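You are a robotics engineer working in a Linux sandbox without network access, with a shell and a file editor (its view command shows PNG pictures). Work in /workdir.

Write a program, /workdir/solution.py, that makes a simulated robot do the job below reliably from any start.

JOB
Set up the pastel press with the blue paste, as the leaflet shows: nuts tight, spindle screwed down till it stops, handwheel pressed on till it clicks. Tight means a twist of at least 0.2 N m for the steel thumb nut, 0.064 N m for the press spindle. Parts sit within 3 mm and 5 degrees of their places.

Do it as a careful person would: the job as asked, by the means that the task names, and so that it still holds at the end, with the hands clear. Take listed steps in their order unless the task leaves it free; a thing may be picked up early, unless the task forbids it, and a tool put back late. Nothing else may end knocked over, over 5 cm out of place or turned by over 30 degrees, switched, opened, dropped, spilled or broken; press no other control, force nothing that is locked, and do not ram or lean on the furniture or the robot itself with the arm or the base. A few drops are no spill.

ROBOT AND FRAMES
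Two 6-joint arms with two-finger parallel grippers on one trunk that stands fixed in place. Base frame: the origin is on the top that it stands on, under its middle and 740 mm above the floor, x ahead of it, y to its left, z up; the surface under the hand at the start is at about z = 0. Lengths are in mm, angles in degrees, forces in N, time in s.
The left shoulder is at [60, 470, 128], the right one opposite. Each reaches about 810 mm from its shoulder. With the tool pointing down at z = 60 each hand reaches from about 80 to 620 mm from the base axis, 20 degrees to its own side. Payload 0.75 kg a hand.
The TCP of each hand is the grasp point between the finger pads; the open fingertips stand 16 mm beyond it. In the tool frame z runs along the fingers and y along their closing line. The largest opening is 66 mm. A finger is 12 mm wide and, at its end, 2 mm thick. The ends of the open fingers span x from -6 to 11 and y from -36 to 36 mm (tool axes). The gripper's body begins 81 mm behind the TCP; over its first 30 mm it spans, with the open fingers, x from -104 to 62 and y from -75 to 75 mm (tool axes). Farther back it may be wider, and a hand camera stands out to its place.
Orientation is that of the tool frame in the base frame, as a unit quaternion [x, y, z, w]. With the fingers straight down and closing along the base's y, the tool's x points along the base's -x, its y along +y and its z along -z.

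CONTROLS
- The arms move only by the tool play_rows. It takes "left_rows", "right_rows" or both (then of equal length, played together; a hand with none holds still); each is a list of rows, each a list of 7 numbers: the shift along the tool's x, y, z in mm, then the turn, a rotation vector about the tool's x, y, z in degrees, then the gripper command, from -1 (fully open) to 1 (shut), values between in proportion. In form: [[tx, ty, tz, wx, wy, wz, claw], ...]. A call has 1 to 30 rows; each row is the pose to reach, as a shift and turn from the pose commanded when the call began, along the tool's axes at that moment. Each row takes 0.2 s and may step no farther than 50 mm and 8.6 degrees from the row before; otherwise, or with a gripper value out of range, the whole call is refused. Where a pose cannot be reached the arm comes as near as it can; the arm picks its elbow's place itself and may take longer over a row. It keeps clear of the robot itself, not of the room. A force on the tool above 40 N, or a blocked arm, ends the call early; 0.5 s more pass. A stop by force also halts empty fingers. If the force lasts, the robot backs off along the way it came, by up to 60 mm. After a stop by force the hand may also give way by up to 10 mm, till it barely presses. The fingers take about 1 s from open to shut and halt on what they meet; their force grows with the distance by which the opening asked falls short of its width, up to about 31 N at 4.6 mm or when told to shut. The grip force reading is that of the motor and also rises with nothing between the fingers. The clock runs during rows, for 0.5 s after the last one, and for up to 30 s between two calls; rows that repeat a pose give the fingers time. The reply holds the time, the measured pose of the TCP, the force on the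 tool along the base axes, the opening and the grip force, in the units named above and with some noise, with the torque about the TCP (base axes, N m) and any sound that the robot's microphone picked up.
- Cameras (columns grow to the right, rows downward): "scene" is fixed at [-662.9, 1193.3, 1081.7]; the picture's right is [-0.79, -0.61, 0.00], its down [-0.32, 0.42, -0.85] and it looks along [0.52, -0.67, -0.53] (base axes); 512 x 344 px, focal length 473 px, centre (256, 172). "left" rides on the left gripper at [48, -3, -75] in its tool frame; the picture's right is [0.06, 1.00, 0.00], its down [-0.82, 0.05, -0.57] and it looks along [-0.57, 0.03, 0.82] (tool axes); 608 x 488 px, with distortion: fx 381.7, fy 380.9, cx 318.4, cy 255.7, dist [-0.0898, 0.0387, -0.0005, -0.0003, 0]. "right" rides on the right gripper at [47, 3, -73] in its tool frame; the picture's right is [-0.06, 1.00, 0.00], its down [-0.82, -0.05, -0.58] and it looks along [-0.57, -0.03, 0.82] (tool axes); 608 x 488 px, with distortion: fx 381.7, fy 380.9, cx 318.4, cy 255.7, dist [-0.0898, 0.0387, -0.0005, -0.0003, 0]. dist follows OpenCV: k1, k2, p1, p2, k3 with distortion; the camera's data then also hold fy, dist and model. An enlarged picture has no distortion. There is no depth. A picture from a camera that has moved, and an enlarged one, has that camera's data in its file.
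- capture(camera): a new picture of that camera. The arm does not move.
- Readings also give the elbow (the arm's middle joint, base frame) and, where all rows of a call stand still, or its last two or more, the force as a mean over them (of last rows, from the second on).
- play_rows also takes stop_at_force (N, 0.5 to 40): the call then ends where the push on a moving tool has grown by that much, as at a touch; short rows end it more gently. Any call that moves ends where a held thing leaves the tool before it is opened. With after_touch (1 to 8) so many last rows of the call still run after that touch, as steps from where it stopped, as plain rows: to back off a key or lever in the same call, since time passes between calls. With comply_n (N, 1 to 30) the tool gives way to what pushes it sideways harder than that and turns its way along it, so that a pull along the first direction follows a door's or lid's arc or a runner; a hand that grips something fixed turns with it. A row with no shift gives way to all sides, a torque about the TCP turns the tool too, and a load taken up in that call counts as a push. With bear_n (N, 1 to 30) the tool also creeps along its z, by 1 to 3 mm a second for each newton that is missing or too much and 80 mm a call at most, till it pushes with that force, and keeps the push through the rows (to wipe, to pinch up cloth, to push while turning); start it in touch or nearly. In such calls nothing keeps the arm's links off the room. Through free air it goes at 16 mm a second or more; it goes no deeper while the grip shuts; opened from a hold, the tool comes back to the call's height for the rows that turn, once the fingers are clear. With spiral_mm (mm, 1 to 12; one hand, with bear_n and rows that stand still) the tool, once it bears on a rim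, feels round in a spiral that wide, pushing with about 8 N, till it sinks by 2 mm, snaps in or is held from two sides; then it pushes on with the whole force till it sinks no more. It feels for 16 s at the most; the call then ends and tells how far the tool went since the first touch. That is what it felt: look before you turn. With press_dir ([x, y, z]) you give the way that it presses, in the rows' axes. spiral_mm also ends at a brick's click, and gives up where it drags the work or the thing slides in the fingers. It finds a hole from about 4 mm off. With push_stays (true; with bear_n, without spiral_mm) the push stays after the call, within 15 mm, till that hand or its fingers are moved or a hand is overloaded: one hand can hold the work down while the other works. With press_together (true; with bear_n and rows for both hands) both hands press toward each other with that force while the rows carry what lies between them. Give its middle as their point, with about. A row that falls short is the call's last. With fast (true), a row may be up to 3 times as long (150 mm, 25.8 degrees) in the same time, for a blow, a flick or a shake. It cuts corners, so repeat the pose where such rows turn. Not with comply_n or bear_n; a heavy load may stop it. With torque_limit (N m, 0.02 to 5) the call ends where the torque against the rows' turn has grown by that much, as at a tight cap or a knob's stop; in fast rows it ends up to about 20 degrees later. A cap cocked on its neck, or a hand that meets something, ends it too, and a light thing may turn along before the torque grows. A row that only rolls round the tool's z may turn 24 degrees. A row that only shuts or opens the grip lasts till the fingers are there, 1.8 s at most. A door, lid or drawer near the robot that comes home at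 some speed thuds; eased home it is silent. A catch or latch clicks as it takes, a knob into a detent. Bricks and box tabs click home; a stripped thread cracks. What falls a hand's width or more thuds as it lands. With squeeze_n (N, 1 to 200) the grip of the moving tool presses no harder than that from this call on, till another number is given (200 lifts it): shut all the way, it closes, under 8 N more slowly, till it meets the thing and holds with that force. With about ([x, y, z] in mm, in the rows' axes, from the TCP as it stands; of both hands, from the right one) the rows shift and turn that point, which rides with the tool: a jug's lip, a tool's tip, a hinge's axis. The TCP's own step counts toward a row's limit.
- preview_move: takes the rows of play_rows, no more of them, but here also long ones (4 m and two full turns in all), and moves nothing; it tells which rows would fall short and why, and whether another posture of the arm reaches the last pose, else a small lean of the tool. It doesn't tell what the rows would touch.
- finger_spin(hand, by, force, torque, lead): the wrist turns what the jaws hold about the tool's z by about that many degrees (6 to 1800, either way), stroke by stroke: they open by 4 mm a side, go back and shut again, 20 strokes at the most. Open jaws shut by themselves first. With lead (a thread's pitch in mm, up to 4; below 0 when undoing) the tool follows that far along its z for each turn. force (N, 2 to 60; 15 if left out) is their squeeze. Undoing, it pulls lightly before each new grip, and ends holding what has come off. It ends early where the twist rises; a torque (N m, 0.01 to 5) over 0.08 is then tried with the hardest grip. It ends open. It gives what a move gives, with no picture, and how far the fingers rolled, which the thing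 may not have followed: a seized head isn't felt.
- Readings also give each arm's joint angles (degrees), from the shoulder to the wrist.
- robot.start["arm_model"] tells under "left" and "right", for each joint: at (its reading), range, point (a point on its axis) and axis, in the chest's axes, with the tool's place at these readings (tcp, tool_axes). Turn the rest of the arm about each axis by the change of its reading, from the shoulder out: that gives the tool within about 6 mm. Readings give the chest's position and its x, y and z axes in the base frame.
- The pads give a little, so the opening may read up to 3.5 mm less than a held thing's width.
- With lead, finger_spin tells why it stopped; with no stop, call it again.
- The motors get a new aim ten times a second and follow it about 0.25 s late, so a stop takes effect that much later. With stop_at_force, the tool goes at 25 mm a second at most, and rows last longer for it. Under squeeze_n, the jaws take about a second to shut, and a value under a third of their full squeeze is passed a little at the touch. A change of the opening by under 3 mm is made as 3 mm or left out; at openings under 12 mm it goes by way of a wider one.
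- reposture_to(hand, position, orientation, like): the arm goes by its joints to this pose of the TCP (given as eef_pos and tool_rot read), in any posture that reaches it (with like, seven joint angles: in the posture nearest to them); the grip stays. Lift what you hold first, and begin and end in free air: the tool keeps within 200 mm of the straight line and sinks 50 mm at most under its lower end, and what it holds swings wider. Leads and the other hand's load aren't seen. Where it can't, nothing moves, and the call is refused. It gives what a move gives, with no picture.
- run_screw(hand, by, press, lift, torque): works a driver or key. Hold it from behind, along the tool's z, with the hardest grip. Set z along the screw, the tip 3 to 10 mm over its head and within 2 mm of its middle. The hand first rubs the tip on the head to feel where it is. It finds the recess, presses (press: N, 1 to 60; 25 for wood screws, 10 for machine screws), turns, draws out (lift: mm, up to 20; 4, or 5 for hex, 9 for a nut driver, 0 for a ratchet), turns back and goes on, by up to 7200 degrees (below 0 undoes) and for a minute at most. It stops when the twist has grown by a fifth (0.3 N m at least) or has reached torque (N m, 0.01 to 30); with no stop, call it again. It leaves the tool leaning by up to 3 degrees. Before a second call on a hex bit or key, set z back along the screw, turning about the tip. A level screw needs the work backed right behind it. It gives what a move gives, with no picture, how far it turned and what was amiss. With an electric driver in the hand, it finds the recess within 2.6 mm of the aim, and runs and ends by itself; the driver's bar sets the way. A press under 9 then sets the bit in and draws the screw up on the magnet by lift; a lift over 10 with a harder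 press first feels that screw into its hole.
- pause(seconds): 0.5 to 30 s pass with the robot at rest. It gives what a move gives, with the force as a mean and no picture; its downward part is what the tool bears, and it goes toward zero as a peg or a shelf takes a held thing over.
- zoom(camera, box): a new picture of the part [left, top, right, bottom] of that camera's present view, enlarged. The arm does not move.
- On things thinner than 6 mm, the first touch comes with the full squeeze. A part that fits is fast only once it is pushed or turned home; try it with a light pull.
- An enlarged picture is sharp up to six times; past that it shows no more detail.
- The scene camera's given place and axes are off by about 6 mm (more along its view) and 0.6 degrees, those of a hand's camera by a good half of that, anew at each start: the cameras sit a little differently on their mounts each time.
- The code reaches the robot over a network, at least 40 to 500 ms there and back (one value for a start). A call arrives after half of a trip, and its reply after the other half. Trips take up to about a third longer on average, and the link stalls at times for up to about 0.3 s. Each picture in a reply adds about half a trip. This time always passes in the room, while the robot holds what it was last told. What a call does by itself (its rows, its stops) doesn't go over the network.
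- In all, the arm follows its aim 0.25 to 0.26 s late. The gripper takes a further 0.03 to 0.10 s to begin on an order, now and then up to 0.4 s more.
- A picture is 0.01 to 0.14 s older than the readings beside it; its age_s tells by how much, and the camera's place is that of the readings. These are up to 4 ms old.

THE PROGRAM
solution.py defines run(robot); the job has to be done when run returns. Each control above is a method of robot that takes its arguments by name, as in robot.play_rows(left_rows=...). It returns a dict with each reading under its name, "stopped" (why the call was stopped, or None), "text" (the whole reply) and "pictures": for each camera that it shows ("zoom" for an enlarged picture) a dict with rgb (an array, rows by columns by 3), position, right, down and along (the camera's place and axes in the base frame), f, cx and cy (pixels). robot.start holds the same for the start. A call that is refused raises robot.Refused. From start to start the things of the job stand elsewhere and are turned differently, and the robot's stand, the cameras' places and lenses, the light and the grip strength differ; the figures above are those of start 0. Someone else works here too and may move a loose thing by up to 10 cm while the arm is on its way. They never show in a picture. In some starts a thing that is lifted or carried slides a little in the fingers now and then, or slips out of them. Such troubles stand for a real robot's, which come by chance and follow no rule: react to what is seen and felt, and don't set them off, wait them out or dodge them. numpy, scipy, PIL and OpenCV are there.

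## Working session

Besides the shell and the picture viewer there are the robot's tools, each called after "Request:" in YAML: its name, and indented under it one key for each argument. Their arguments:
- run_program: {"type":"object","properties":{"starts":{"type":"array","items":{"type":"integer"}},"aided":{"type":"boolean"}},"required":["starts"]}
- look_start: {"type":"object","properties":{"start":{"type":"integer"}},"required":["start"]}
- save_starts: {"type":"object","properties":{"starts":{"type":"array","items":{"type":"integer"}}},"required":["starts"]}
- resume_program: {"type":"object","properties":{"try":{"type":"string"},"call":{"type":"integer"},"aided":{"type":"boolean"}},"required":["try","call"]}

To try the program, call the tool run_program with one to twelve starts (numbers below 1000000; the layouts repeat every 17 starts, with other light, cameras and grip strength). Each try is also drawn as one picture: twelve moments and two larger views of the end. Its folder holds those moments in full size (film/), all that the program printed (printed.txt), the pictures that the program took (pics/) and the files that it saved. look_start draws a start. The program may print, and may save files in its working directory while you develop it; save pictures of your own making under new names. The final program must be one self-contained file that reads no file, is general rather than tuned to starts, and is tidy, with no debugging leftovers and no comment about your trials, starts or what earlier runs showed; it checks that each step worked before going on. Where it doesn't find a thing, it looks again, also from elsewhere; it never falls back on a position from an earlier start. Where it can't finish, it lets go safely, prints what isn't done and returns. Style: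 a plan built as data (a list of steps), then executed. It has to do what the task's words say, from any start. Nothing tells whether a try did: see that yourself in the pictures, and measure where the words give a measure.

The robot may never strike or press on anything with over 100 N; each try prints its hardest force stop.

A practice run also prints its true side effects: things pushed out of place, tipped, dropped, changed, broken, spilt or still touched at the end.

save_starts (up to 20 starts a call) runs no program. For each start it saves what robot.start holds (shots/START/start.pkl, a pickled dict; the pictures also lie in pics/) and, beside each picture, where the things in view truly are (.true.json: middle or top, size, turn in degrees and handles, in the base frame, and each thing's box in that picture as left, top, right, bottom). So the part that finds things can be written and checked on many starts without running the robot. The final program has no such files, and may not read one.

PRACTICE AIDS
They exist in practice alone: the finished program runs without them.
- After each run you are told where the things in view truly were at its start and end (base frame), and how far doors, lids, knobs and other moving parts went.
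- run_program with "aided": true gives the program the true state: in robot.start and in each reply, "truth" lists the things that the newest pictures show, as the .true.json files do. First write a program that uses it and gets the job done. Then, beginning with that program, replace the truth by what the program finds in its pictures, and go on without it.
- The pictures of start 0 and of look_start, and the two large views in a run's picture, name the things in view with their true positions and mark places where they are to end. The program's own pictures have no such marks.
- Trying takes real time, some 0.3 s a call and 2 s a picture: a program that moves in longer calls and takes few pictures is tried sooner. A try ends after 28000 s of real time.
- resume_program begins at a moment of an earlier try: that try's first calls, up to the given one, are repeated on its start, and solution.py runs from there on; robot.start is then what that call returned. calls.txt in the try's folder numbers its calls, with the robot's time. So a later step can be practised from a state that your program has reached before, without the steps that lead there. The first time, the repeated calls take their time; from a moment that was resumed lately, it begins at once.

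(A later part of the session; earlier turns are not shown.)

```bash
cd /workdir && ls && wc -l src/*.py dev/*.py && cat src/00_head.py src/10_shapes.py src/20_kin.py
```

```text
dev
pics
runs
shots
solution.py
src
start0
tmp
tools
    88 src/00_head.py
   201 src/10_shapes.py
   130 src/20_kin.py
   191 src/30_view.py
    77 src/40_calib.py
   154 src/50_arm.py
   168 src/55_room.py
   224 src/60_eyes.py
    33 src/65_plan.py
    74 src/70_reach.py
    52 src/80_work.py
    25 dev/aims.py
    26 dev/devrun.py
    39 dev/fiterr.py
    32 dev/fiterr2.py
    33 dev/fitfinger.py
    87 dev/fitpress.py
    42 dev/hooks.py
    17 dev/kin0.py
    73 dev/lib0.py
    14 dev/logs.py
  1390 dev/prog.py
    18 dev/rec.py
    58 dev/replay.py
    19 dev/scenepress.py
    64 dev/vis0.py
    25 dev/world.py
  3354 total
"""Set up the pastel press with the blue paste, in the leaflet's order.

The arms' readings are off by degrees, so both arms are first calibrated on the press itself.
Every part is then found by colour, measured by fitting its outline, and put in place by the
steps listed in PLAN. Lengths are in mm, angles in degrees, poses are 4 x 4 matrices.
"""
from collections import namedtuple
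from dataclasses import dataclass, field
from functools import lru_cache

import cv2
import numpy as np
from scipy.sparse.csgraph import dijkstra
from scipy.spatial.transform import Rotation


from hooks import log, show, checkpoint  #D
class Trouble(Exception):
    """Something did not go as intended; the step may be tried again."""


# ---------------------------------------------------------------- geometry

UP = np.array([0.0, 0.0, 1.0])
norm = np.linalg.norm


def vec(*values):
    return np.array(values, float)


def pose(R=None, p=(0, 0, 0)):
    T = np.eye(4)
    T[:3, 3] = p
    if R is not None:
        T[:3, :3] = R
    return T


def shift(x, y, z):
    return pose(None, (x, y, z))


def turn(x, y, z):
    return pose(cv2.Rodrigues(np.radians(vec(x, y, z)))[0])


def twist(x):
    return shift(*x[:3]) @ turn(*x[3:])


def untwist(T):
    return np.r_[T[:3, 3], Rotation.from_matrix(T[:3, :3]).as_rotvec(degrees=True)]


def inv(T):
    return pose(T[:3, :3].T, -T[:3, :3].T @ T[:3, 3])


def apply(T, points):
    return np.asarray(points, float) @ T[:3, :3].T + T[:3, 3]


def flat(x, y, yaw, z=0.0):
    return shift(x, y, z) @ turn(0, 0, yaw)


def raised(T, height):
    return shift(0, 0, height) @ T


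def heading(direction):
    return np.degrees(np.arctan2(direction[1], direction[0]))


def tilt(T):
    return np.degrees(np.arccos(np.clip(T[2, 2], -1, 1)))


def wrap(angle, period=360.0):
    return (angle + period / 2) % period - period / 2


def between(start, end, share):
    """The pose that lies the given share of the straight way from start to end."""
    return start @ twist(untwist(inv(start) @ end) * share)


# ---------------------------------------------------------------- shapes

def edge_line(a, b, step):
    a, b = np.asarray(a, float), np.asarray(b, float)
    n = max(2, int(norm(b - a) / step))
    return a + ((np.arange(n) + 0.5) / n)[:, None] * (b - a), np.tile((b - a) / norm(b - a), (n, 1))


def edge_circle(x, y, r, z, step):
    a = np.linspace(0, 2 * np.pi, max(12, int(2 * np.pi * r / step)), endpoint=False)
    return np.c_[x + r * np.cos(a), y + r * np.sin(a), z + 0 * a], np.c_[-np.sin(a), np.cos(a), 0 * a]


def crosses(planes, points, rays):
    """Which of the stretches points .. points + rays pass through the convex body n . p < d."""
    rate = rays @ planes[:, :3].T
    at = (planes[:, 3] - points @ planes[:, :3].T) / np.where(abs(rate) < 1e-9, 1e-9, rate)
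    return np.where(rate <= -1e-9, at, 0).max(1, initial=0) < np.where(rate > -1e-9, at, 1).min(1, initial=1)


@dataclass(frozen=True)
class Drum:
    """An upright cylinder. Its drawn edges: t(op rim), b(ottom rim), s(ides)."""
    r: float
    z0: float
    z1: float
    drawn: str = 'tbs'
    x: float = 0.0
    y: float = 0.0

    def edges(self, eye, step):
        lines = [edge_circle(self.x, self.y, self.r, z, step)
                 for letter, z in (('t', self.z1), ('b', self.z0)) if letter in self.drawn]
        away = eye[:2] - (self.x, self.y)
        if 's' in self.drawn and norm(away) > self.r * 1.05:
            for sign in (1, -1):
                a = np.arctan2(away[1], away[0]) + sign * np.arccos(self.r / norm(away))
                x, y = self.x + self.r * np.cos(a), self.y + self.r * np.sin(a)
                lean = norm(away) / norm(eye - (self.x, self.y, self.z1))
                lines.append(edge_line((x, y, self.z0), (x, y, self.z1), step / lean))
        return lines

    def hides(self, points, rays):
        if self.z1 - self.z0 < 0.7:
            return np.zeros(len(points), bool)
        off = points[:, :2] - (self.x, self.y)
        a, b = (rays[:, :2] ** 2).sum(1) + 1e-9, (off * rays[:, :2]).sum(1)
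        root = np.sqrt(np.maximum(b * b - a * ((off ** 2).sum(1) - (self.r - 0.3) ** 2), 0))
        ends = (vec(self.z0 + 0.3, self.z1 - 0.3) - points[:, 2:]) / (rays[:, 2:] + 1e-9)
        enter, leave = np.maximum((-b - root) / a, ends.min(1)), np.minimum((-b + root) / a, ends.max(1))
        return np.maximum(enter, 0) < np.minimum(leave, 1)

    def bounds(self):
        """Middle, half sizes and the radius by which the outline is rounded."""
        return vec(self.x, self.y, (self.z0 + self.z1) / 2), vec(0, 0, (self.z1 - self.z0) / 2), self.r

    def hull(self):
        levels = np.linspace(self.z0, self.z1, 2 + int((self.z1 - self.z0) / 7))
        rims = [edge_circle(self.x, self.y, self.r, z, 10)[0] for z in levels]
        return np.vstack(rims + [(self.x, self.y, z) for z in levels])


@dataclass(frozen=True)
class Block:
    """A box. Its drawn edges: t(op), b(ottom), s(ides), or the o(utline) of a box with rounded edges."""
    x0: float
    x1: float
    y0: float
    y1: float
    z0: float
    z1: float
    drawn: str = 'tbs'

    def corners(self):
        return np.array([(self.x0, self.y0), (self.x1, self.y0), (self.x1, self.y1), (self.x0, self.y1)], float)

    def edges(self, eye, step):
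        lines = []
        for a, b in zip(self.corners(), np.roll(self.corners(), -1, 0)):
            along = (b - a) / norm(b - a)
            if 's' in self.drawn:
                lines.append(edge_line((*a, self.z0), (*a, self.z1), step))
            levels = [vec(0, 0, z) for letter, z in (('t', self.z1), ('b', self.z0)) if letter in self.drawn]
            if 'o' in self.drawn:
                out, r = vec(along[1], -along[0]), 1.5
                before = (eye[:2] - a) @ out
                grazing = vec(eye[2], -before) / np.hypot(eye[2], before)
                levels.append(vec(*out * r * (grazing[0] - 1), (r if before > -r else self.z1 - r) + r * grazing[1]))
            lines += [edge_line(vec(*a + 3 * along, 0) + level, vec(*b - 3 * along, 0) + level, step)
                      for level in levels]
        return lines

    def hides(self, points, rays):
        reach = vec(self.x1, self.y1, self.z1, -self.x0, -self.y0, -self.z0) - 0.3
        return crosses(np.c_[np.r_[np.eye(3), -np.eye(3)], reach], points, rays)

    def bounds(self):
        low, high = vec(self.x0, self.y0, self.z0), vec(self.x1, self.y1, self.z1)
        return (low + high) / 2, (high - low) / 2, 0.0

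    def hull(self):
        middle, half, _ = self.bounds()
        grid = np.stack(np.meshgrid(*(np.linspace(-1, 1, 2 + int(size / 6)) for size in half)), -1).reshape(-1, 3)
        return middle + half * grid[abs(grid).max(1) == 1]


@dataclass(frozen=True)
class Finger:
    """One finger in the tool frame, at the given opening."""
    opening: float
    sign: int

    def edges(self, eye, step):
        ends = (((7.6, -0.12, 16.3), (-0.2, -0.12, 16.3)), ((9.0, 2.92, 14.3), (13.1, 11.44, -5.7)),
                ((-1.96, 0.08, 14.3), (-15.68, 3.92, -23.7)))
        return [edge_line(*(np.add(pair, (0, self.opening / 2, 0)) * (1, self.sign, 1)), 1.0) for pair in ends]

    def hides(self, points, rays):
        planes = np.array([(0, 0, 1, 17.2), (1, 0, 0.25, 13.5), (-1, 0, 0.361, 8.1), (0, -1, -0.1, -0.8),
                           (0, 1, 0.43, 10.0), (0, 0, -1, 60)])
        mirror = (1, self.sign, 1)
        return crosses(planes, points * mirror - (0, self.opening / 2, 0), rays * mirror)

    def hull(self):
        return np.array([(x, self.sign * (self.opening / 2 + y), z) for z in (16, 10, 3, -5, -14, -24, -35, -46, -56, -66)
                         for x in np.linspace(max(0.361 * z - 8, -27), min(13.5 - 0.25 * z, 27), 3 if z > -20 else 5)
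                         for y in np.linspace(0, min(9.7 - 0.4 * z, 30), 2 if z > -20 else 4)])


def ring(r, z, x=0.0, y=0.0):
    return Drum(r, z, z, 't', x, y)


def hull(solids):
    """Points all over the surface of some solids."""
    return np.vstack([solid.hull() for solid in solids])


POST_Y, PLATE_Z, BARREL_TOP, SHOULDER_Z, STUD_Z = 58.0, 8.0, 128.0, 156.0, 184.0

SHAPES = {
    'press': [Block(-90, 50.1, -95.1, 95.1, 0, 7.8, 'o'), Block(-38, 38, -73, 73, 0, 41, ''),
              Block(-40, 40, -75, 75, 40, 49.5, 't'), ring(11.4, 49.5),
              *[Drum(7.9, 49.5, SHOULDER_Z, 'ts', 0, y) for y in (-POST_Y, POST_Y)],
              *[Drum(3.8, SHOULDER_Z, STUD_Z - 3, 's', 0, y) for y in (-POST_Y, POST_Y)],
              *[Drum(3, STUD_Z - 3, STUD_Z, '', 0, y) for y in (-POST_Y, POST_Y)],
              *[ring(4.15, 8.1, x, y) for x in (-78.1, 38.5) for y in (-84.2, 84.2)]],
    'tray': [Block(-54.7, 54.7, -25.1, 25.1, 0, 16, 't')],
    'die': [Drum(10, 0, 12, 's'), Drum(25, 12, 20), Drum(19.8, 20, 30), Drum(18, 30, 32, 't'), ring(11, 32)],
    'barrel': [Drum(24.9, 0, 69, 'bs'), Drum(24.2, 69, 70, 't'), ring(20.2, 70)],
    'slug': [Drum(16, 0, 3, ''), Drum(19, 3, 43), Drum(16, 43, 46, 't')],
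    'piston': [Drum(17.8, 0, 1.5, ''), Drum(19.3, 1.5, 17), Drum(11, 17, 31, 's'), Drum(10, 31, 32, 't')],
    'yoke': [Block(-75, 75, -17, 17, 0, 14), Drum(13.7, 14, 22), ring(6.6, 22), ring(4.8, 14, -POST_Y),
             ring(4.8, 14, POST_Y)],
    'nut': [Drum(8, 0, 4, ''), Drum(13, 4, 14.2, 'bs'), Drum(12.7, 14.2, 15, 't'), ring(4.3, 15)],
    'spindle': [Drum(4.7, 0, 8, 'bs'), Drum(5.7, 8, 46, 's'), Drum(13.6, 46, 60), Drum(5, 60, 71.5, 's'),
                Drum(3.5, 71.5, 73, 't')],
    'handwheel': [Drum(12, 0, 4, ''), Drum(28.3, 4, 16), ring(20.9, 16), Drum(12, 16, 18, '')],
    'holder': [Block(-25, 25, -25, 25, 0, 32), ring(6.7, 32)],
    'leaflet': [Block(0, 285, -213, 213, -120, 0)],
}


@dataclass(eq=False)
class Thing:
    """Something in the room. state: 'fixed', 'loose' (on the table), 'held' or 'fitted' (on the press)."""
    kind: str
    pose: np.ndarray
    state: str = 'loose'
    solids: list = field(default_factory=list)

    def __post_init__(self):
        self.solids = self.solids or SHAPES[self.kind]

    @property
    def at(self):
        return self.pose[:3, 3]


# The face by which each thing is found from above: a rectangle of half sizes x, y, grown by a radius.
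Face = namedtuple('Face', 'colour height x y radius hole')
FACES = {
    'leaflet': Face('table', 0, 8, 210, 0, 0),
    'holder': Face('wood', 32, 25, 25, 0, 0),
    'tray': Face('plain', 8, 53, 24, 0, 0),
    'die': Face('brass', 20, 0, 0, 25, 0),
    'barrel': Face('grey', 70, 0, 0, 24.6, 20.2),
    'slug': Face('blue', 35, 0, 0, 19, 0),
    'piston': Face('grey', 19, 0, 0, 19.5, 0),
    'yoke': Face('red', 14, 75, 17, 0, 0),
    'nut': Face('grey', 15, 0, 0, 13, 4.3),
    'spindle': Face('grey', 60, 0, 0, 13.5, 0),
    'handwheel': Face('black', 14, 0, 0, 28.6, 0),
}


def standing(kind, x, y, yaw):
    """A thing that stands on the table the right way up."""
    return Thing(kind, flat(x, y, yaw) @ (shift(-10, 0, 0) @ turn(0, -70, 0) if kind == 'leaflet' else np.eye(4)))


# ---------------------------------------------------------------- arm model

SHOULDERS = {'left': vec(60, 470, 127.7), 'right': vec(60, -470, 127.7)}
LINKS = np.array([(0, 0, 0), (0, 0, 0), (59.55, 0, 300.1), (0, 0, 200), (0, 0, 100), (0, 0, 199.5)])
JOINT_AXES = (2, 1, 1, 2, 1, 2)
LOWEST, HIGHEST = vec(-170, -95, 27, -120, 14, -171), vec(170, 67, 168, 120, 124.5, 171)
LINK_MASSES = ((1, (20, 0, 200), 0.8), (2, (0, 0, 105), 0.3), (3, (0, 0, 50), 0.4), (5, (0, 0, -100), 0.9))


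def link_frames(joints):
    """The six link frames (the last is the tool) about the shoulder, for each row of joint angles."""
    angles = np.radians(np.atleast_2d(joints))
    frames = np.tile(np.eye(4), (len(angles), 6, 1, 1))
    frames[:, :, :3, 3] = LINKS
    for i, axis in enumerate(JOINT_AXES):
        a, b = (axis + 1) % 3, (axis + 2) % 3
        frames[:, i, a, a] = frames[:, i, b, b] = np.cos(angles[:, i])
        frames[:, i, b, a], frames[:, i, a, b] = np.sin(angles[:, i]), -np.sin(angles[:, i])
        if i:
            frames[:, i] = frames[:, i - 1] @ frames[:, i]
    return frames


def solve_joints(tools):
    """Joint angles, elbow up, for tool poses about the shoulder; out of reach the arm is left straight."""
    wrist = tools[:, :3, 3] - LINKS[5, 2] * tools[:, :3, 2]
    upper, lower, knee = norm(LINKS[2]), 300.0, np.arctan2(LINKS[2, 0], LINKS[2, 2])
    bend = np.arccos(np.clip(((wrist ** 2).sum(1) - upper ** 2 - lower ** 2) / (2 * upper * lower), -1, 1))
    joints = np.zeros((len(tools), 6))
    joints[:, 0] = np.arctan2(wrist[:, 1], wrist[:, 0])
    joints[:, 1] = (np.arctan2(norm(wrist[:, :2], axis=1), wrist[:, 2]) - knee
                    - np.arctan2(lower * np.sin(bend), upper + lower * np.cos(bend)))
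    joints[:, 2] = bend + knee
    R = link_frames(np.degrees(joints))[:, 2, :3, :3].transpose(0, 2, 1) @ tools[:, :3, :3]
    joints[:, 3] = np.arctan2(R[:, 1, 2], R[:, 0, 2])
    joints[:, 4] = np.arccos(np.clip(R[:, 2, 2], -1, 1))
    joints[:, 5] = np.arctan2(R[:, 2, 1], -R[:, 2, 0])
    return np.degrees(joints)


def joint_room(joints):
    """Degrees left to the nearest joint limit; below zero where a posture cannot be taken."""
    camera_to_forearm = np.maximum(97 - joints[..., 4], 143 - abs(joints[..., 5]))
    return np.minimum(np.minimum(joints - LOWEST, HIGHEST - joints).min(-1), camera_to_forearm)


def turning_effect(axes, origins, point):
    """Columns of shift and turn of a point for one degree about each of the axes."""
    return np.c_[np.radians(np.cross(axes, point - origins)), axes].T


def frame_effect(frame, point):
    """Columns of shift and turn of a point for a unit twist of the frame that carries it."""
    return np.c_[np.r_[frame[:3, :3], np.zeros((3, 3))], turning_effect(frame[:3, :3].T, frame[:3, 3], point)]


def joint_effect(frames, point):
    return turning_effect(frames[range(6), :3, JOINT_AXES], frames[:, :3, 3], point)


def gravity_torques(joints):
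    frames = link_frames(joints)
    torques = np.zeros((len(frames), 6))
    for link, centre, mass in LINK_MASSES:
        levers = (frames[:, link] @ vec(*centre, 1))[:, None, :3] - frames[:, :link + 1, :3, 3]
        axes = frames[:, range(link + 1), :3, JOINT_AXES[:link + 1]].transpose(1, 0, 2)
        torques[:, :link + 1] += (axes[..., 1] * levers[..., 0] - axes[..., 0] * levers[..., 1]) * mass * 9.81e-3
    return torques


class ArmModel:
    """Where tool and camera truly are for given motor angles.

    errors has a row each for joint zeros, sag per N m, joint scale, the arm's footing and the camera's mount.
    """
    SPREAD = np.array([(1.5, 1, 1, 4, 2, 5), (0, .05, .1, .3, .3, 0), (.002,) * 6, (3, 4, 2, .35, .35, 0),
                       (2.2, 2.2, 6, .25, .25, .25)]) + 1e-6
    MIDDLE = vec(0, 10, 70, 0, 100, 0)

    def __init__(self, side, mount):
        self.shoulder = shift(*SHOULDERS[side])
        self.read_mount = mount
        self.errors = np.zeros((5, 6))

    @property
    def footing(self):
        return self.shoulder @ twist(self.errors[3])

    @property
    def mount(self):
        return self.read_mount @ twist(self.errors[4])

    def deflection(self, joints):
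        return self.errors[0] + self.errors[1] * gravity_torques(joints) + self.errors[2] * (joints - self.MIDDLE)

    def frames(self, joints):
        return self.footing @ link_frames(joints + self.deflection(joints))

    def tool(self, joints):
        return self.frames(joints)[0, 5]

    def read_tool(self, joints):
        return self.shoulder @ link_frames(joints)[0, 5]

    def joints_for(self, tools):
        """Motor angles that truly bring the tool to a pose, or to each of many."""
        tools = np.asarray(tools)
        true = solve_joints(inv(self.footing) @ tools.reshape(-1, 4, 4))
        return (true - self.deflection(true - self.errors[0])).reshape(*tools.shape[:-2], 6)

    def sharpened(self, joints, read_tool, trust=1.0):
        """Rounded joint readings, improved with the tool pose that was read."""
        joints, rounded = joints.copy(), joints
        weights = vec(1, 1, 1, 9, 9, 9)
        for _ in range(2):
            frames = self.shoulder @ link_frames(joints)[0]
            J = joint_effect(frames, frames[5, :3, 3])
            miss = np.r_[(read_tool - frames[5])[:3, 3], untwist(read_tool @ inv(frames[5]))[3:]]
            joints += np.linalg.solve(J.T * weights @ J + 9 * trust * np.eye(6),
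                                      J.T @ (weights * miss) + 9 * trust * (rounded - joints))
        return joints

    def error_effect(self, joints, point, in_hand):
        """How a point that rides with the camera moves with each entry of errors."""
        frames = self.frames(joints)[0]
        J = joint_effect(frames, point)
        arm = np.c_[J, J * gravity_torques(joints), J * (joints - self.MIDDLE), frame_effect(self.footing, point)]
        return np.c_[arm * (not in_hand), frame_effect(frames[5] @ self.mount, point)]
```

```bash
cd /workdir && cat src/30_view.py src/40_calib.py
```

```text
# ---------------------------------------------------------------- pictures

Fit = namedtuple('Fit', 'pose weight slope score count')


def ramp(value, low, high):
    return np.clip((value - low) / (high - low), 0, 1)


def sample(image, pixels, border=cv2.BORDER_REPLICATE):
    pixels = pixels.astype(np.float32)
    return cv2.remap(image, pixels[..., 0], pixels[..., 1], cv2.INTER_LINEAR, borderMode=border)


class View:
    """A picture from a hand camera, with the posture in which it was taken."""

    def __init__(self, picture, model, joints, opening):
        self.rgb, self.model, self.joints = picture['rgb'], model, joints
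        self.focal = vec(picture['f'], picture.get('fy', picture['f']))
        self.centre = vec(picture['cx'], picture['cy']) - 0.5
        self.lens = np.array(picture.get('dist', np.zeros(5)), float)
        self.fingers = [Finger(opening, 1), Finger(opening, -1)]
        self.robot = []

    @property
    def smooth(self):
        return cv2.GaussianBlur(self.rgb.astype(np.float32), (0, 0), 0.7)

    @property
    @lru_cache(maxsize=6)
    def lab(self):
        return cv2.cvtColor(self.smooth / 255, cv2.COLOR_RGB2Lab)

    @property
    @lru_cache(maxsize=2)
    def colours(self):
        """Maps from 0 to 1 of where the picture has each named colour, judged against the table's own."""
        return colour_maps(self.smooth, self.open_pixels())

    @property
    def tool(self):
        return self.model.tool(self.joints)

    @property
    def camera(self):
        return self.tool @ self.model.mount

    def project(self, points):
        xy = points[..., :2] / np.maximum(points[..., 2:], 1.0)
        r2 = np.minimum((xy ** 2).sum(-1, keepdims=True), 2.0)
        x, y = np.clip(xy[..., :1], -2, 2), np.clip(xy[..., 1:], -2, 2)
        k1, k2, p1, p2 = self.lens[:4]
        skew = np.concatenate([2 * p1 * x * y + p2 * (r2 + 2 * x * x), p1 * (r2 + 2 * y * y) + 2 * p2 * x * y], -1)
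        return (xy * (1 + k1 * r2 + k2 * r2 * r2) + skew) * self.focal + self.centre

    def rays(self, pixels):
        K = np.array([(self.focal[0], 0, self.centre[0]), (0, self.focal[1], self.centre[1]), (0, 0, 1)])
        xy = cv2.undistortPoints(np.array(pixels, float).reshape(-1, 1, 2), K, self.lens).reshape(-1, 2)
        return np.c_[xy, np.ones(len(xy))]

    def on_level(self, pixels, height):
        """Where the rays through the pixels meet a level plane."""
        camera = self.camera
        rays = self.rays(pixels) @ camera[:3, :3].T
        return camera[:3, 3] + rays * (height - camera[2, 3]) / np.minimum(rays[:, 2:], -0.05)

    def sees(self, points, blockers):
        """Which points (camera frame) are in the picture and behind none of the (solids, pose) blockers."""
        pixels = self.project(points)
        seen = (points[:, 2] > 20) & (pixels > 4).all(1) & (pixels < np.subtract(self.rgb.shape[1::-1], 5)).all(1)
        for solids, place in blockers:
            back = inv(place)
            local = apply(back, points[seen])
            seen[seen] = ~np.any([solid.hides(local, back[:3, 3] - local) for solid in solids], 0)
        return seen

    def outline(self, solids, place, blockers):
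        """The visible edge points of a body at place (camera frame), with their pixels and normals."""
        step = max(0.6, 3.0 * norm(place[:3, 3]) / self.focal[0])
        lines = [line for solid in solids for line in solid.edges(inv(place)[:3, 3], step)]
        points, tangents = (np.vstack(column) for column in zip(*lines))
        own = [(solids, place)] if solids is not self.fingers else []
        seen = self.sees(apply(place, points), own + blockers)
        points, tangents = points[seen], tangents[seen]
        pixels = self.project(apply(place, points))
        normals = (self.project(apply(place, points + 0.1 * tangents)) - pixels)[:, ::-1] * (1, -1)
        return points, pixels, normals / (norm(normals, axis=1, keepdims=True) + 1e-12)

    def find_edges(self, pixels, normals, reach):
        """For each pixel, the distance along its normal to the likeliest edge, and how distinct that is."""
        steps = np.arange(-reach - 2, reach + 3)
        along = pixels[:, None] + steps[:, None] * normals[:, None]
        sideways = normals[:, None, ::-1] * (1.5, -1.5)
        profile = sum(sample(self.lab, along + k * sideways) for k in (-1, 0, 1)) / 3
        contrast = norm(profile[:, 2:] - profile[:, :-2], axis=-1)
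        a, b, c = contrast[:, :-2], contrast[:, 1:-1], contrast[:, 2:]
        peaks = np.where((b >= a) & (b > c), b, 0)
        offsets = steps[2:-2] + np.clip(0.5 * (a - c) / np.minimum(a - 2 * b + c, -1e-6), -0.5, 0.5)
        best = range(len(peaks)), (np.minimum(peaks, 12) * np.exp(-(offsets / reach) ** 2)).argmax(1)
        return offsets[best], ramp(peaks[best], 1.2, 6.0)

    def best_shift(self, pixels, normals, reach):
        """The shift in the picture, within reach, that lays an outline best on the edges."""
        steps = np.arange(-reach, reach + 0.1, 1.5)
        shifts = np.stack(np.meshgrid(steps, steps), -1).reshape(-1, 2)
        every = max(1, len(pixels) // 120)
        moved, across = pixels[::every] + shifts[:, None], 1.5 * normals[::every]
        contrast = norm(sample(self.lab, moved + across) - sample(self.lab, moved - across), axis=-1)
        return shifts[(np.minimum(contrast, 12).mean(1) * (1 - 0.1 * (shifts ** 2).sum(1) / reach ** 2)).argmax()]

    def edge_effect(self, place, points, normals):
        """How far each edge point moves along its normal (pixels) with a twist of its body."""
        seen = apply(place, points)
        pull = normals * self.focal / seen[:, 2:]
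        pull = np.c_[pull, -(pull * seen[:, :2]).sum(1) / seen[:, 2]] @ place[:3, :3]
        return np.c_[pull, np.radians(np.cross(points, pull))]

    def align(self, solids, guess, doubt, blockers):
        """Fit a body's outline to the picture, from a guess (camera frame) with covariance doubt."""
        firmness = np.linalg.inv(doubt + 1e-6 * np.eye(6))
        place, fit = guess, Fit(guess, np.zeros((6, 6)), np.zeros(6), 0.0, 0)
        points, pixels, normals = self.outline(solids, place, blockers)
        if len(points) < 12:
            return fit
        J = self.edge_effect(place, points, normals)
        spread = np.sqrt(np.percentile((J @ doubt * J).sum(1), 85))
        if spread > 1.5:
            move = normals @ self.best_shift(pixels, normals, min(3 * spread, 45))
            place = place @ twist(np.linalg.solve(J.T @ J * 4 / len(J) + firmness, J.T @ move * 4 / len(J)))
        for reach in [r for r in (12, 9, 6) if r < spread] + [4, 3, 2, 2]:
            points, pixels, normals = self.outline(solids, place, blockers)
            if len(points) < 12:
                break
            offsets, strength = self.find_edges(pixels, normals, reach)
            J, move = self.edge_effect(place, points, normals), np.zeros(6)
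            drift = firmness @ untwist(inv(guess) @ place)
            for scale in (0.6, 0.4, 0.3, 0.3):
                weights = strength / (1 + ((offsets - J @ move) / (scale * reach)) ** 2) ** 2 / (0.35 * reach) ** 2
                weight = J.T * weights @ J
                move = np.linalg.solve(weight + firmness, J.T @ (weights * offsets) - drift)
            place, misses = place @ twist(move), offsets - J @ move
            score = ((abs(misses) < 1.0) & (strength > 0.2)).mean()
            fit = Fit(place, weight, J.T @ (weights * misses), score, len(points))
        return fit

    def from_above(self, colour, xs, ys, height):
        """A colour map laid on a level grid, and the weight that the view has at each of its cells."""
        coarse = np.meshgrid(xs.reshape(-1, 4).mean(1), ys.reshape(-1, 4).mean(1), height, indexing='ij')
        points = apply(inv(self.camera), np.concatenate(coarse, -1))
        nearness = np.clip(points[..., 2:], 0, 1) * (300 / norm(points, axis=-1, keepdims=True)) ** 3
        fine = cv2.resize(np.dstack([self.project(points), nearness]).astype(np.float32), (len(ys), len(xs)))
        return [fine[..., 2] * sample(self.colours[name], fine, cv2.BORDER_CONSTANT) for name in (colour, 'room')]

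    def open_pixels(self):
        """A map of where the picture shows the room and not the fingers."""
        height, width = self.rgb.shape[:2]
        grid = np.stack(np.meshgrid(np.arange(1.5, width, 4), np.arange(1.5, height, 4)), -1)
        far = apply(self.model.mount, self.rays(grid) * 300)
        hidden = np.any([finger.hides(far, self.model.mount[:3, 3] - far) for finger in self.fingers], 0)
        hidden = cv2.resize(hidden.reshape(grid.shape[:2]).astype(np.uint8), (width, height))
        return 1 - cv2.dilate(hidden, np.ones((7, 7), np.uint8)).astype(np.float32)


def colour_maps(rgb, room):
    logs = np.log(rgb + 4)
    tones = np.stack([logs[..., 0] - logs[..., 1], logs[..., 2] - logs[..., 1], logs[..., 1]], -1)
    some = tones[::4, ::4][room[::4, ::4] > 0]
    table = vec(0.14, -0.29, 5.0)
    for width in (0.16, 0.1, 0.07):
        near = (norm(some[:, :2] - table[:2], axis=1) < width) & (some[:, 2] > 4.0)
        if near.sum() > 100:
            table = np.median(some[near], 0)
    red, blue, light = np.moveaxis(tones - table.astype(np.float32), -1, 0)
    colourless = ramp(blue, 0.6, 0.5) * ramp(red, -0.25, -0.18)
    plain = colourless * ramp(blue - red, 0.14, 0.24)
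    maps = {
        'room': 1.0,
        'table': ramp(np.hypot(red, blue), 0.16, 0.1) * ramp(light, -0.9, -0.7),
        'green': ramp(red, -0.18, -0.25) * ramp(blue, 0.5, 0.4) * ramp(blue, 0.03, 0.1),
        'plain': plain,
        'grey': plain * ramp(light, -0.65, -0.45),
        'black': colourless * ramp(blue - red, 0.03, 0.13) * ramp(light, -0.25, -0.7),
        'blue': ramp(blue, 0.55, 0.75),
        'red': ramp(red, 0.35, 0.5),
        'brass': ramp(blue, -0.35, -0.6) * ramp(red, 0.55, 0.4),
        'wood': ramp(red, 0.04, 0.08) * ramp(red, 0.45, 0.35) * ramp(blue, -0.45, -0.3),
    }
    return {name: (value * room).astype(np.float32) for name, value in maps.items()}


# ---------------------------------------------------------------- calibration

Sighting = namedtuple('Sighting', 'model joints thing pose weight slope')


class Calibration:
    """A joint estimate of both arms' errors and of where the things on the table stand.

    It is the least-squares fit to all sightings; one whose thing is None shows the arm's own fingers.
    """
    SCATTER = vec(0.2, 0.2, 0.25, 0.04, 0.04, 0.04)

    def __init__(self, models):
        self.models, self.things, self.sightings = list(models), [], []
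        self.covariance = np.diag(np.tile(ArmModel.SPREAD.ravel() ** 2, 2))

    def predict(self, model, joints, thing):
        """Where the camera should see a thing, and how that changes with each unknown."""
        tool = model.tool(joints)
        place = tool if thing is None else thing.pose
        effect = np.zeros((6, 60 + 3 * len(self.things)))
        first = 30 * self.models.index(model)
        effect[:, first:first + 30] = -model.error_effect(joints, place[:3, 3], thing is None)
        carrier = self.things[0] if thing is not None and thing.state == 'fitted' else thing
        if carrier in self.things:
            first = 60 + 3 * self.things.index(carrier)
            effect[:, first:first + 3] = frame_effect(shift(*carrier.at), place[:3, 3])[:, (0, 1, 5)]
        return inv(tool @ model.mount) @ place, np.kron(np.eye(2), place[:3, :3].T) @ effect

    def expect(self, view, thing):
        """Where a view should show a thing, with the covariance of that."""
        place, effect = self.predict(view.model, view.joints, thing)
        return place, effect @ self.covariance @ effect.T + np.diag(self.SCATTER ** 2) * 9

    def add(self, view, thing, fit):
        if thing is not None and thing not in self.things:
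            self.things.append(thing)
        scatter = self.SCATTER * (1 if thing is None or thing.kind == 'press' else vec(2, 2, 6, 100, 100, 5))
        kept = np.eye(6) - fit.weight @ np.linalg.inv(fit.weight + np.diag(scatter ** -2.0))
        self.sightings.append(Sighting(view.model, view.joints, thing, fit.pose, kept @ fit.weight, kept @ fit.slope))
        self.solve()

    def forget(self, thing):
        """Keep what a thing has told about the arms, but no longer say where it is."""
        if thing in self.things:
            stand_in = Thing(thing.kind, thing.pose)
            self.things[self.things.index(thing)] = stand_in
            self.sightings = [s._replace(thing=stand_in) if s.thing is thing else s for s in self.sightings]

    def solve(self):
        firmness = np.r_[np.tile(ArmModel.SPREAD.ravel() ** -2.0, 2), np.full(3 * len(self.things), 1e-3)]
        for index, thing in enumerate(self.things):
            if is_round(thing) and tilt(thing.pose) < 5:
                firmness[62 + 3 * index] = 1e6
        for iteration in range(8):
            normal = np.diag(firmness)
            pull = -firmness * np.r_[np.ravel([m.errors for m in self.models]), np.zeros(3 * len(self.things))]
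            for s in self.sightings:
                place, effect = self.predict(s.model, s.joints, s.thing)
                miss = untwist(inv(s.pose) @ place)
                belief = 1 / (1 + miss @ s.weight @ miss / 40) if iteration > 1 or s is not self.sightings[-1] else 1
                normal += belief * effect.T @ s.weight @ effect
                pull += belief * effect.T @ (s.slope - s.weight @ miss)
            self.covariance = np.linalg.inv(normal)
            change = self.covariance @ pull
            for model, part in zip(self.models, change[:60].reshape(2, 5, 6)):
                model.errors += part
            for thing, (x, y, yaw) in zip(self.things, change[60:].reshape(-1, 3)):
                thing.pose = shift(*thing.at) @ flat(x, y, yaw) @ pose(thing.pose[:3, :3])
            if iteration > 1 and abs(change).max() < 0.02:
                break


def is_round(thing):
    return isinstance(thing.solids[0], Drum)
```

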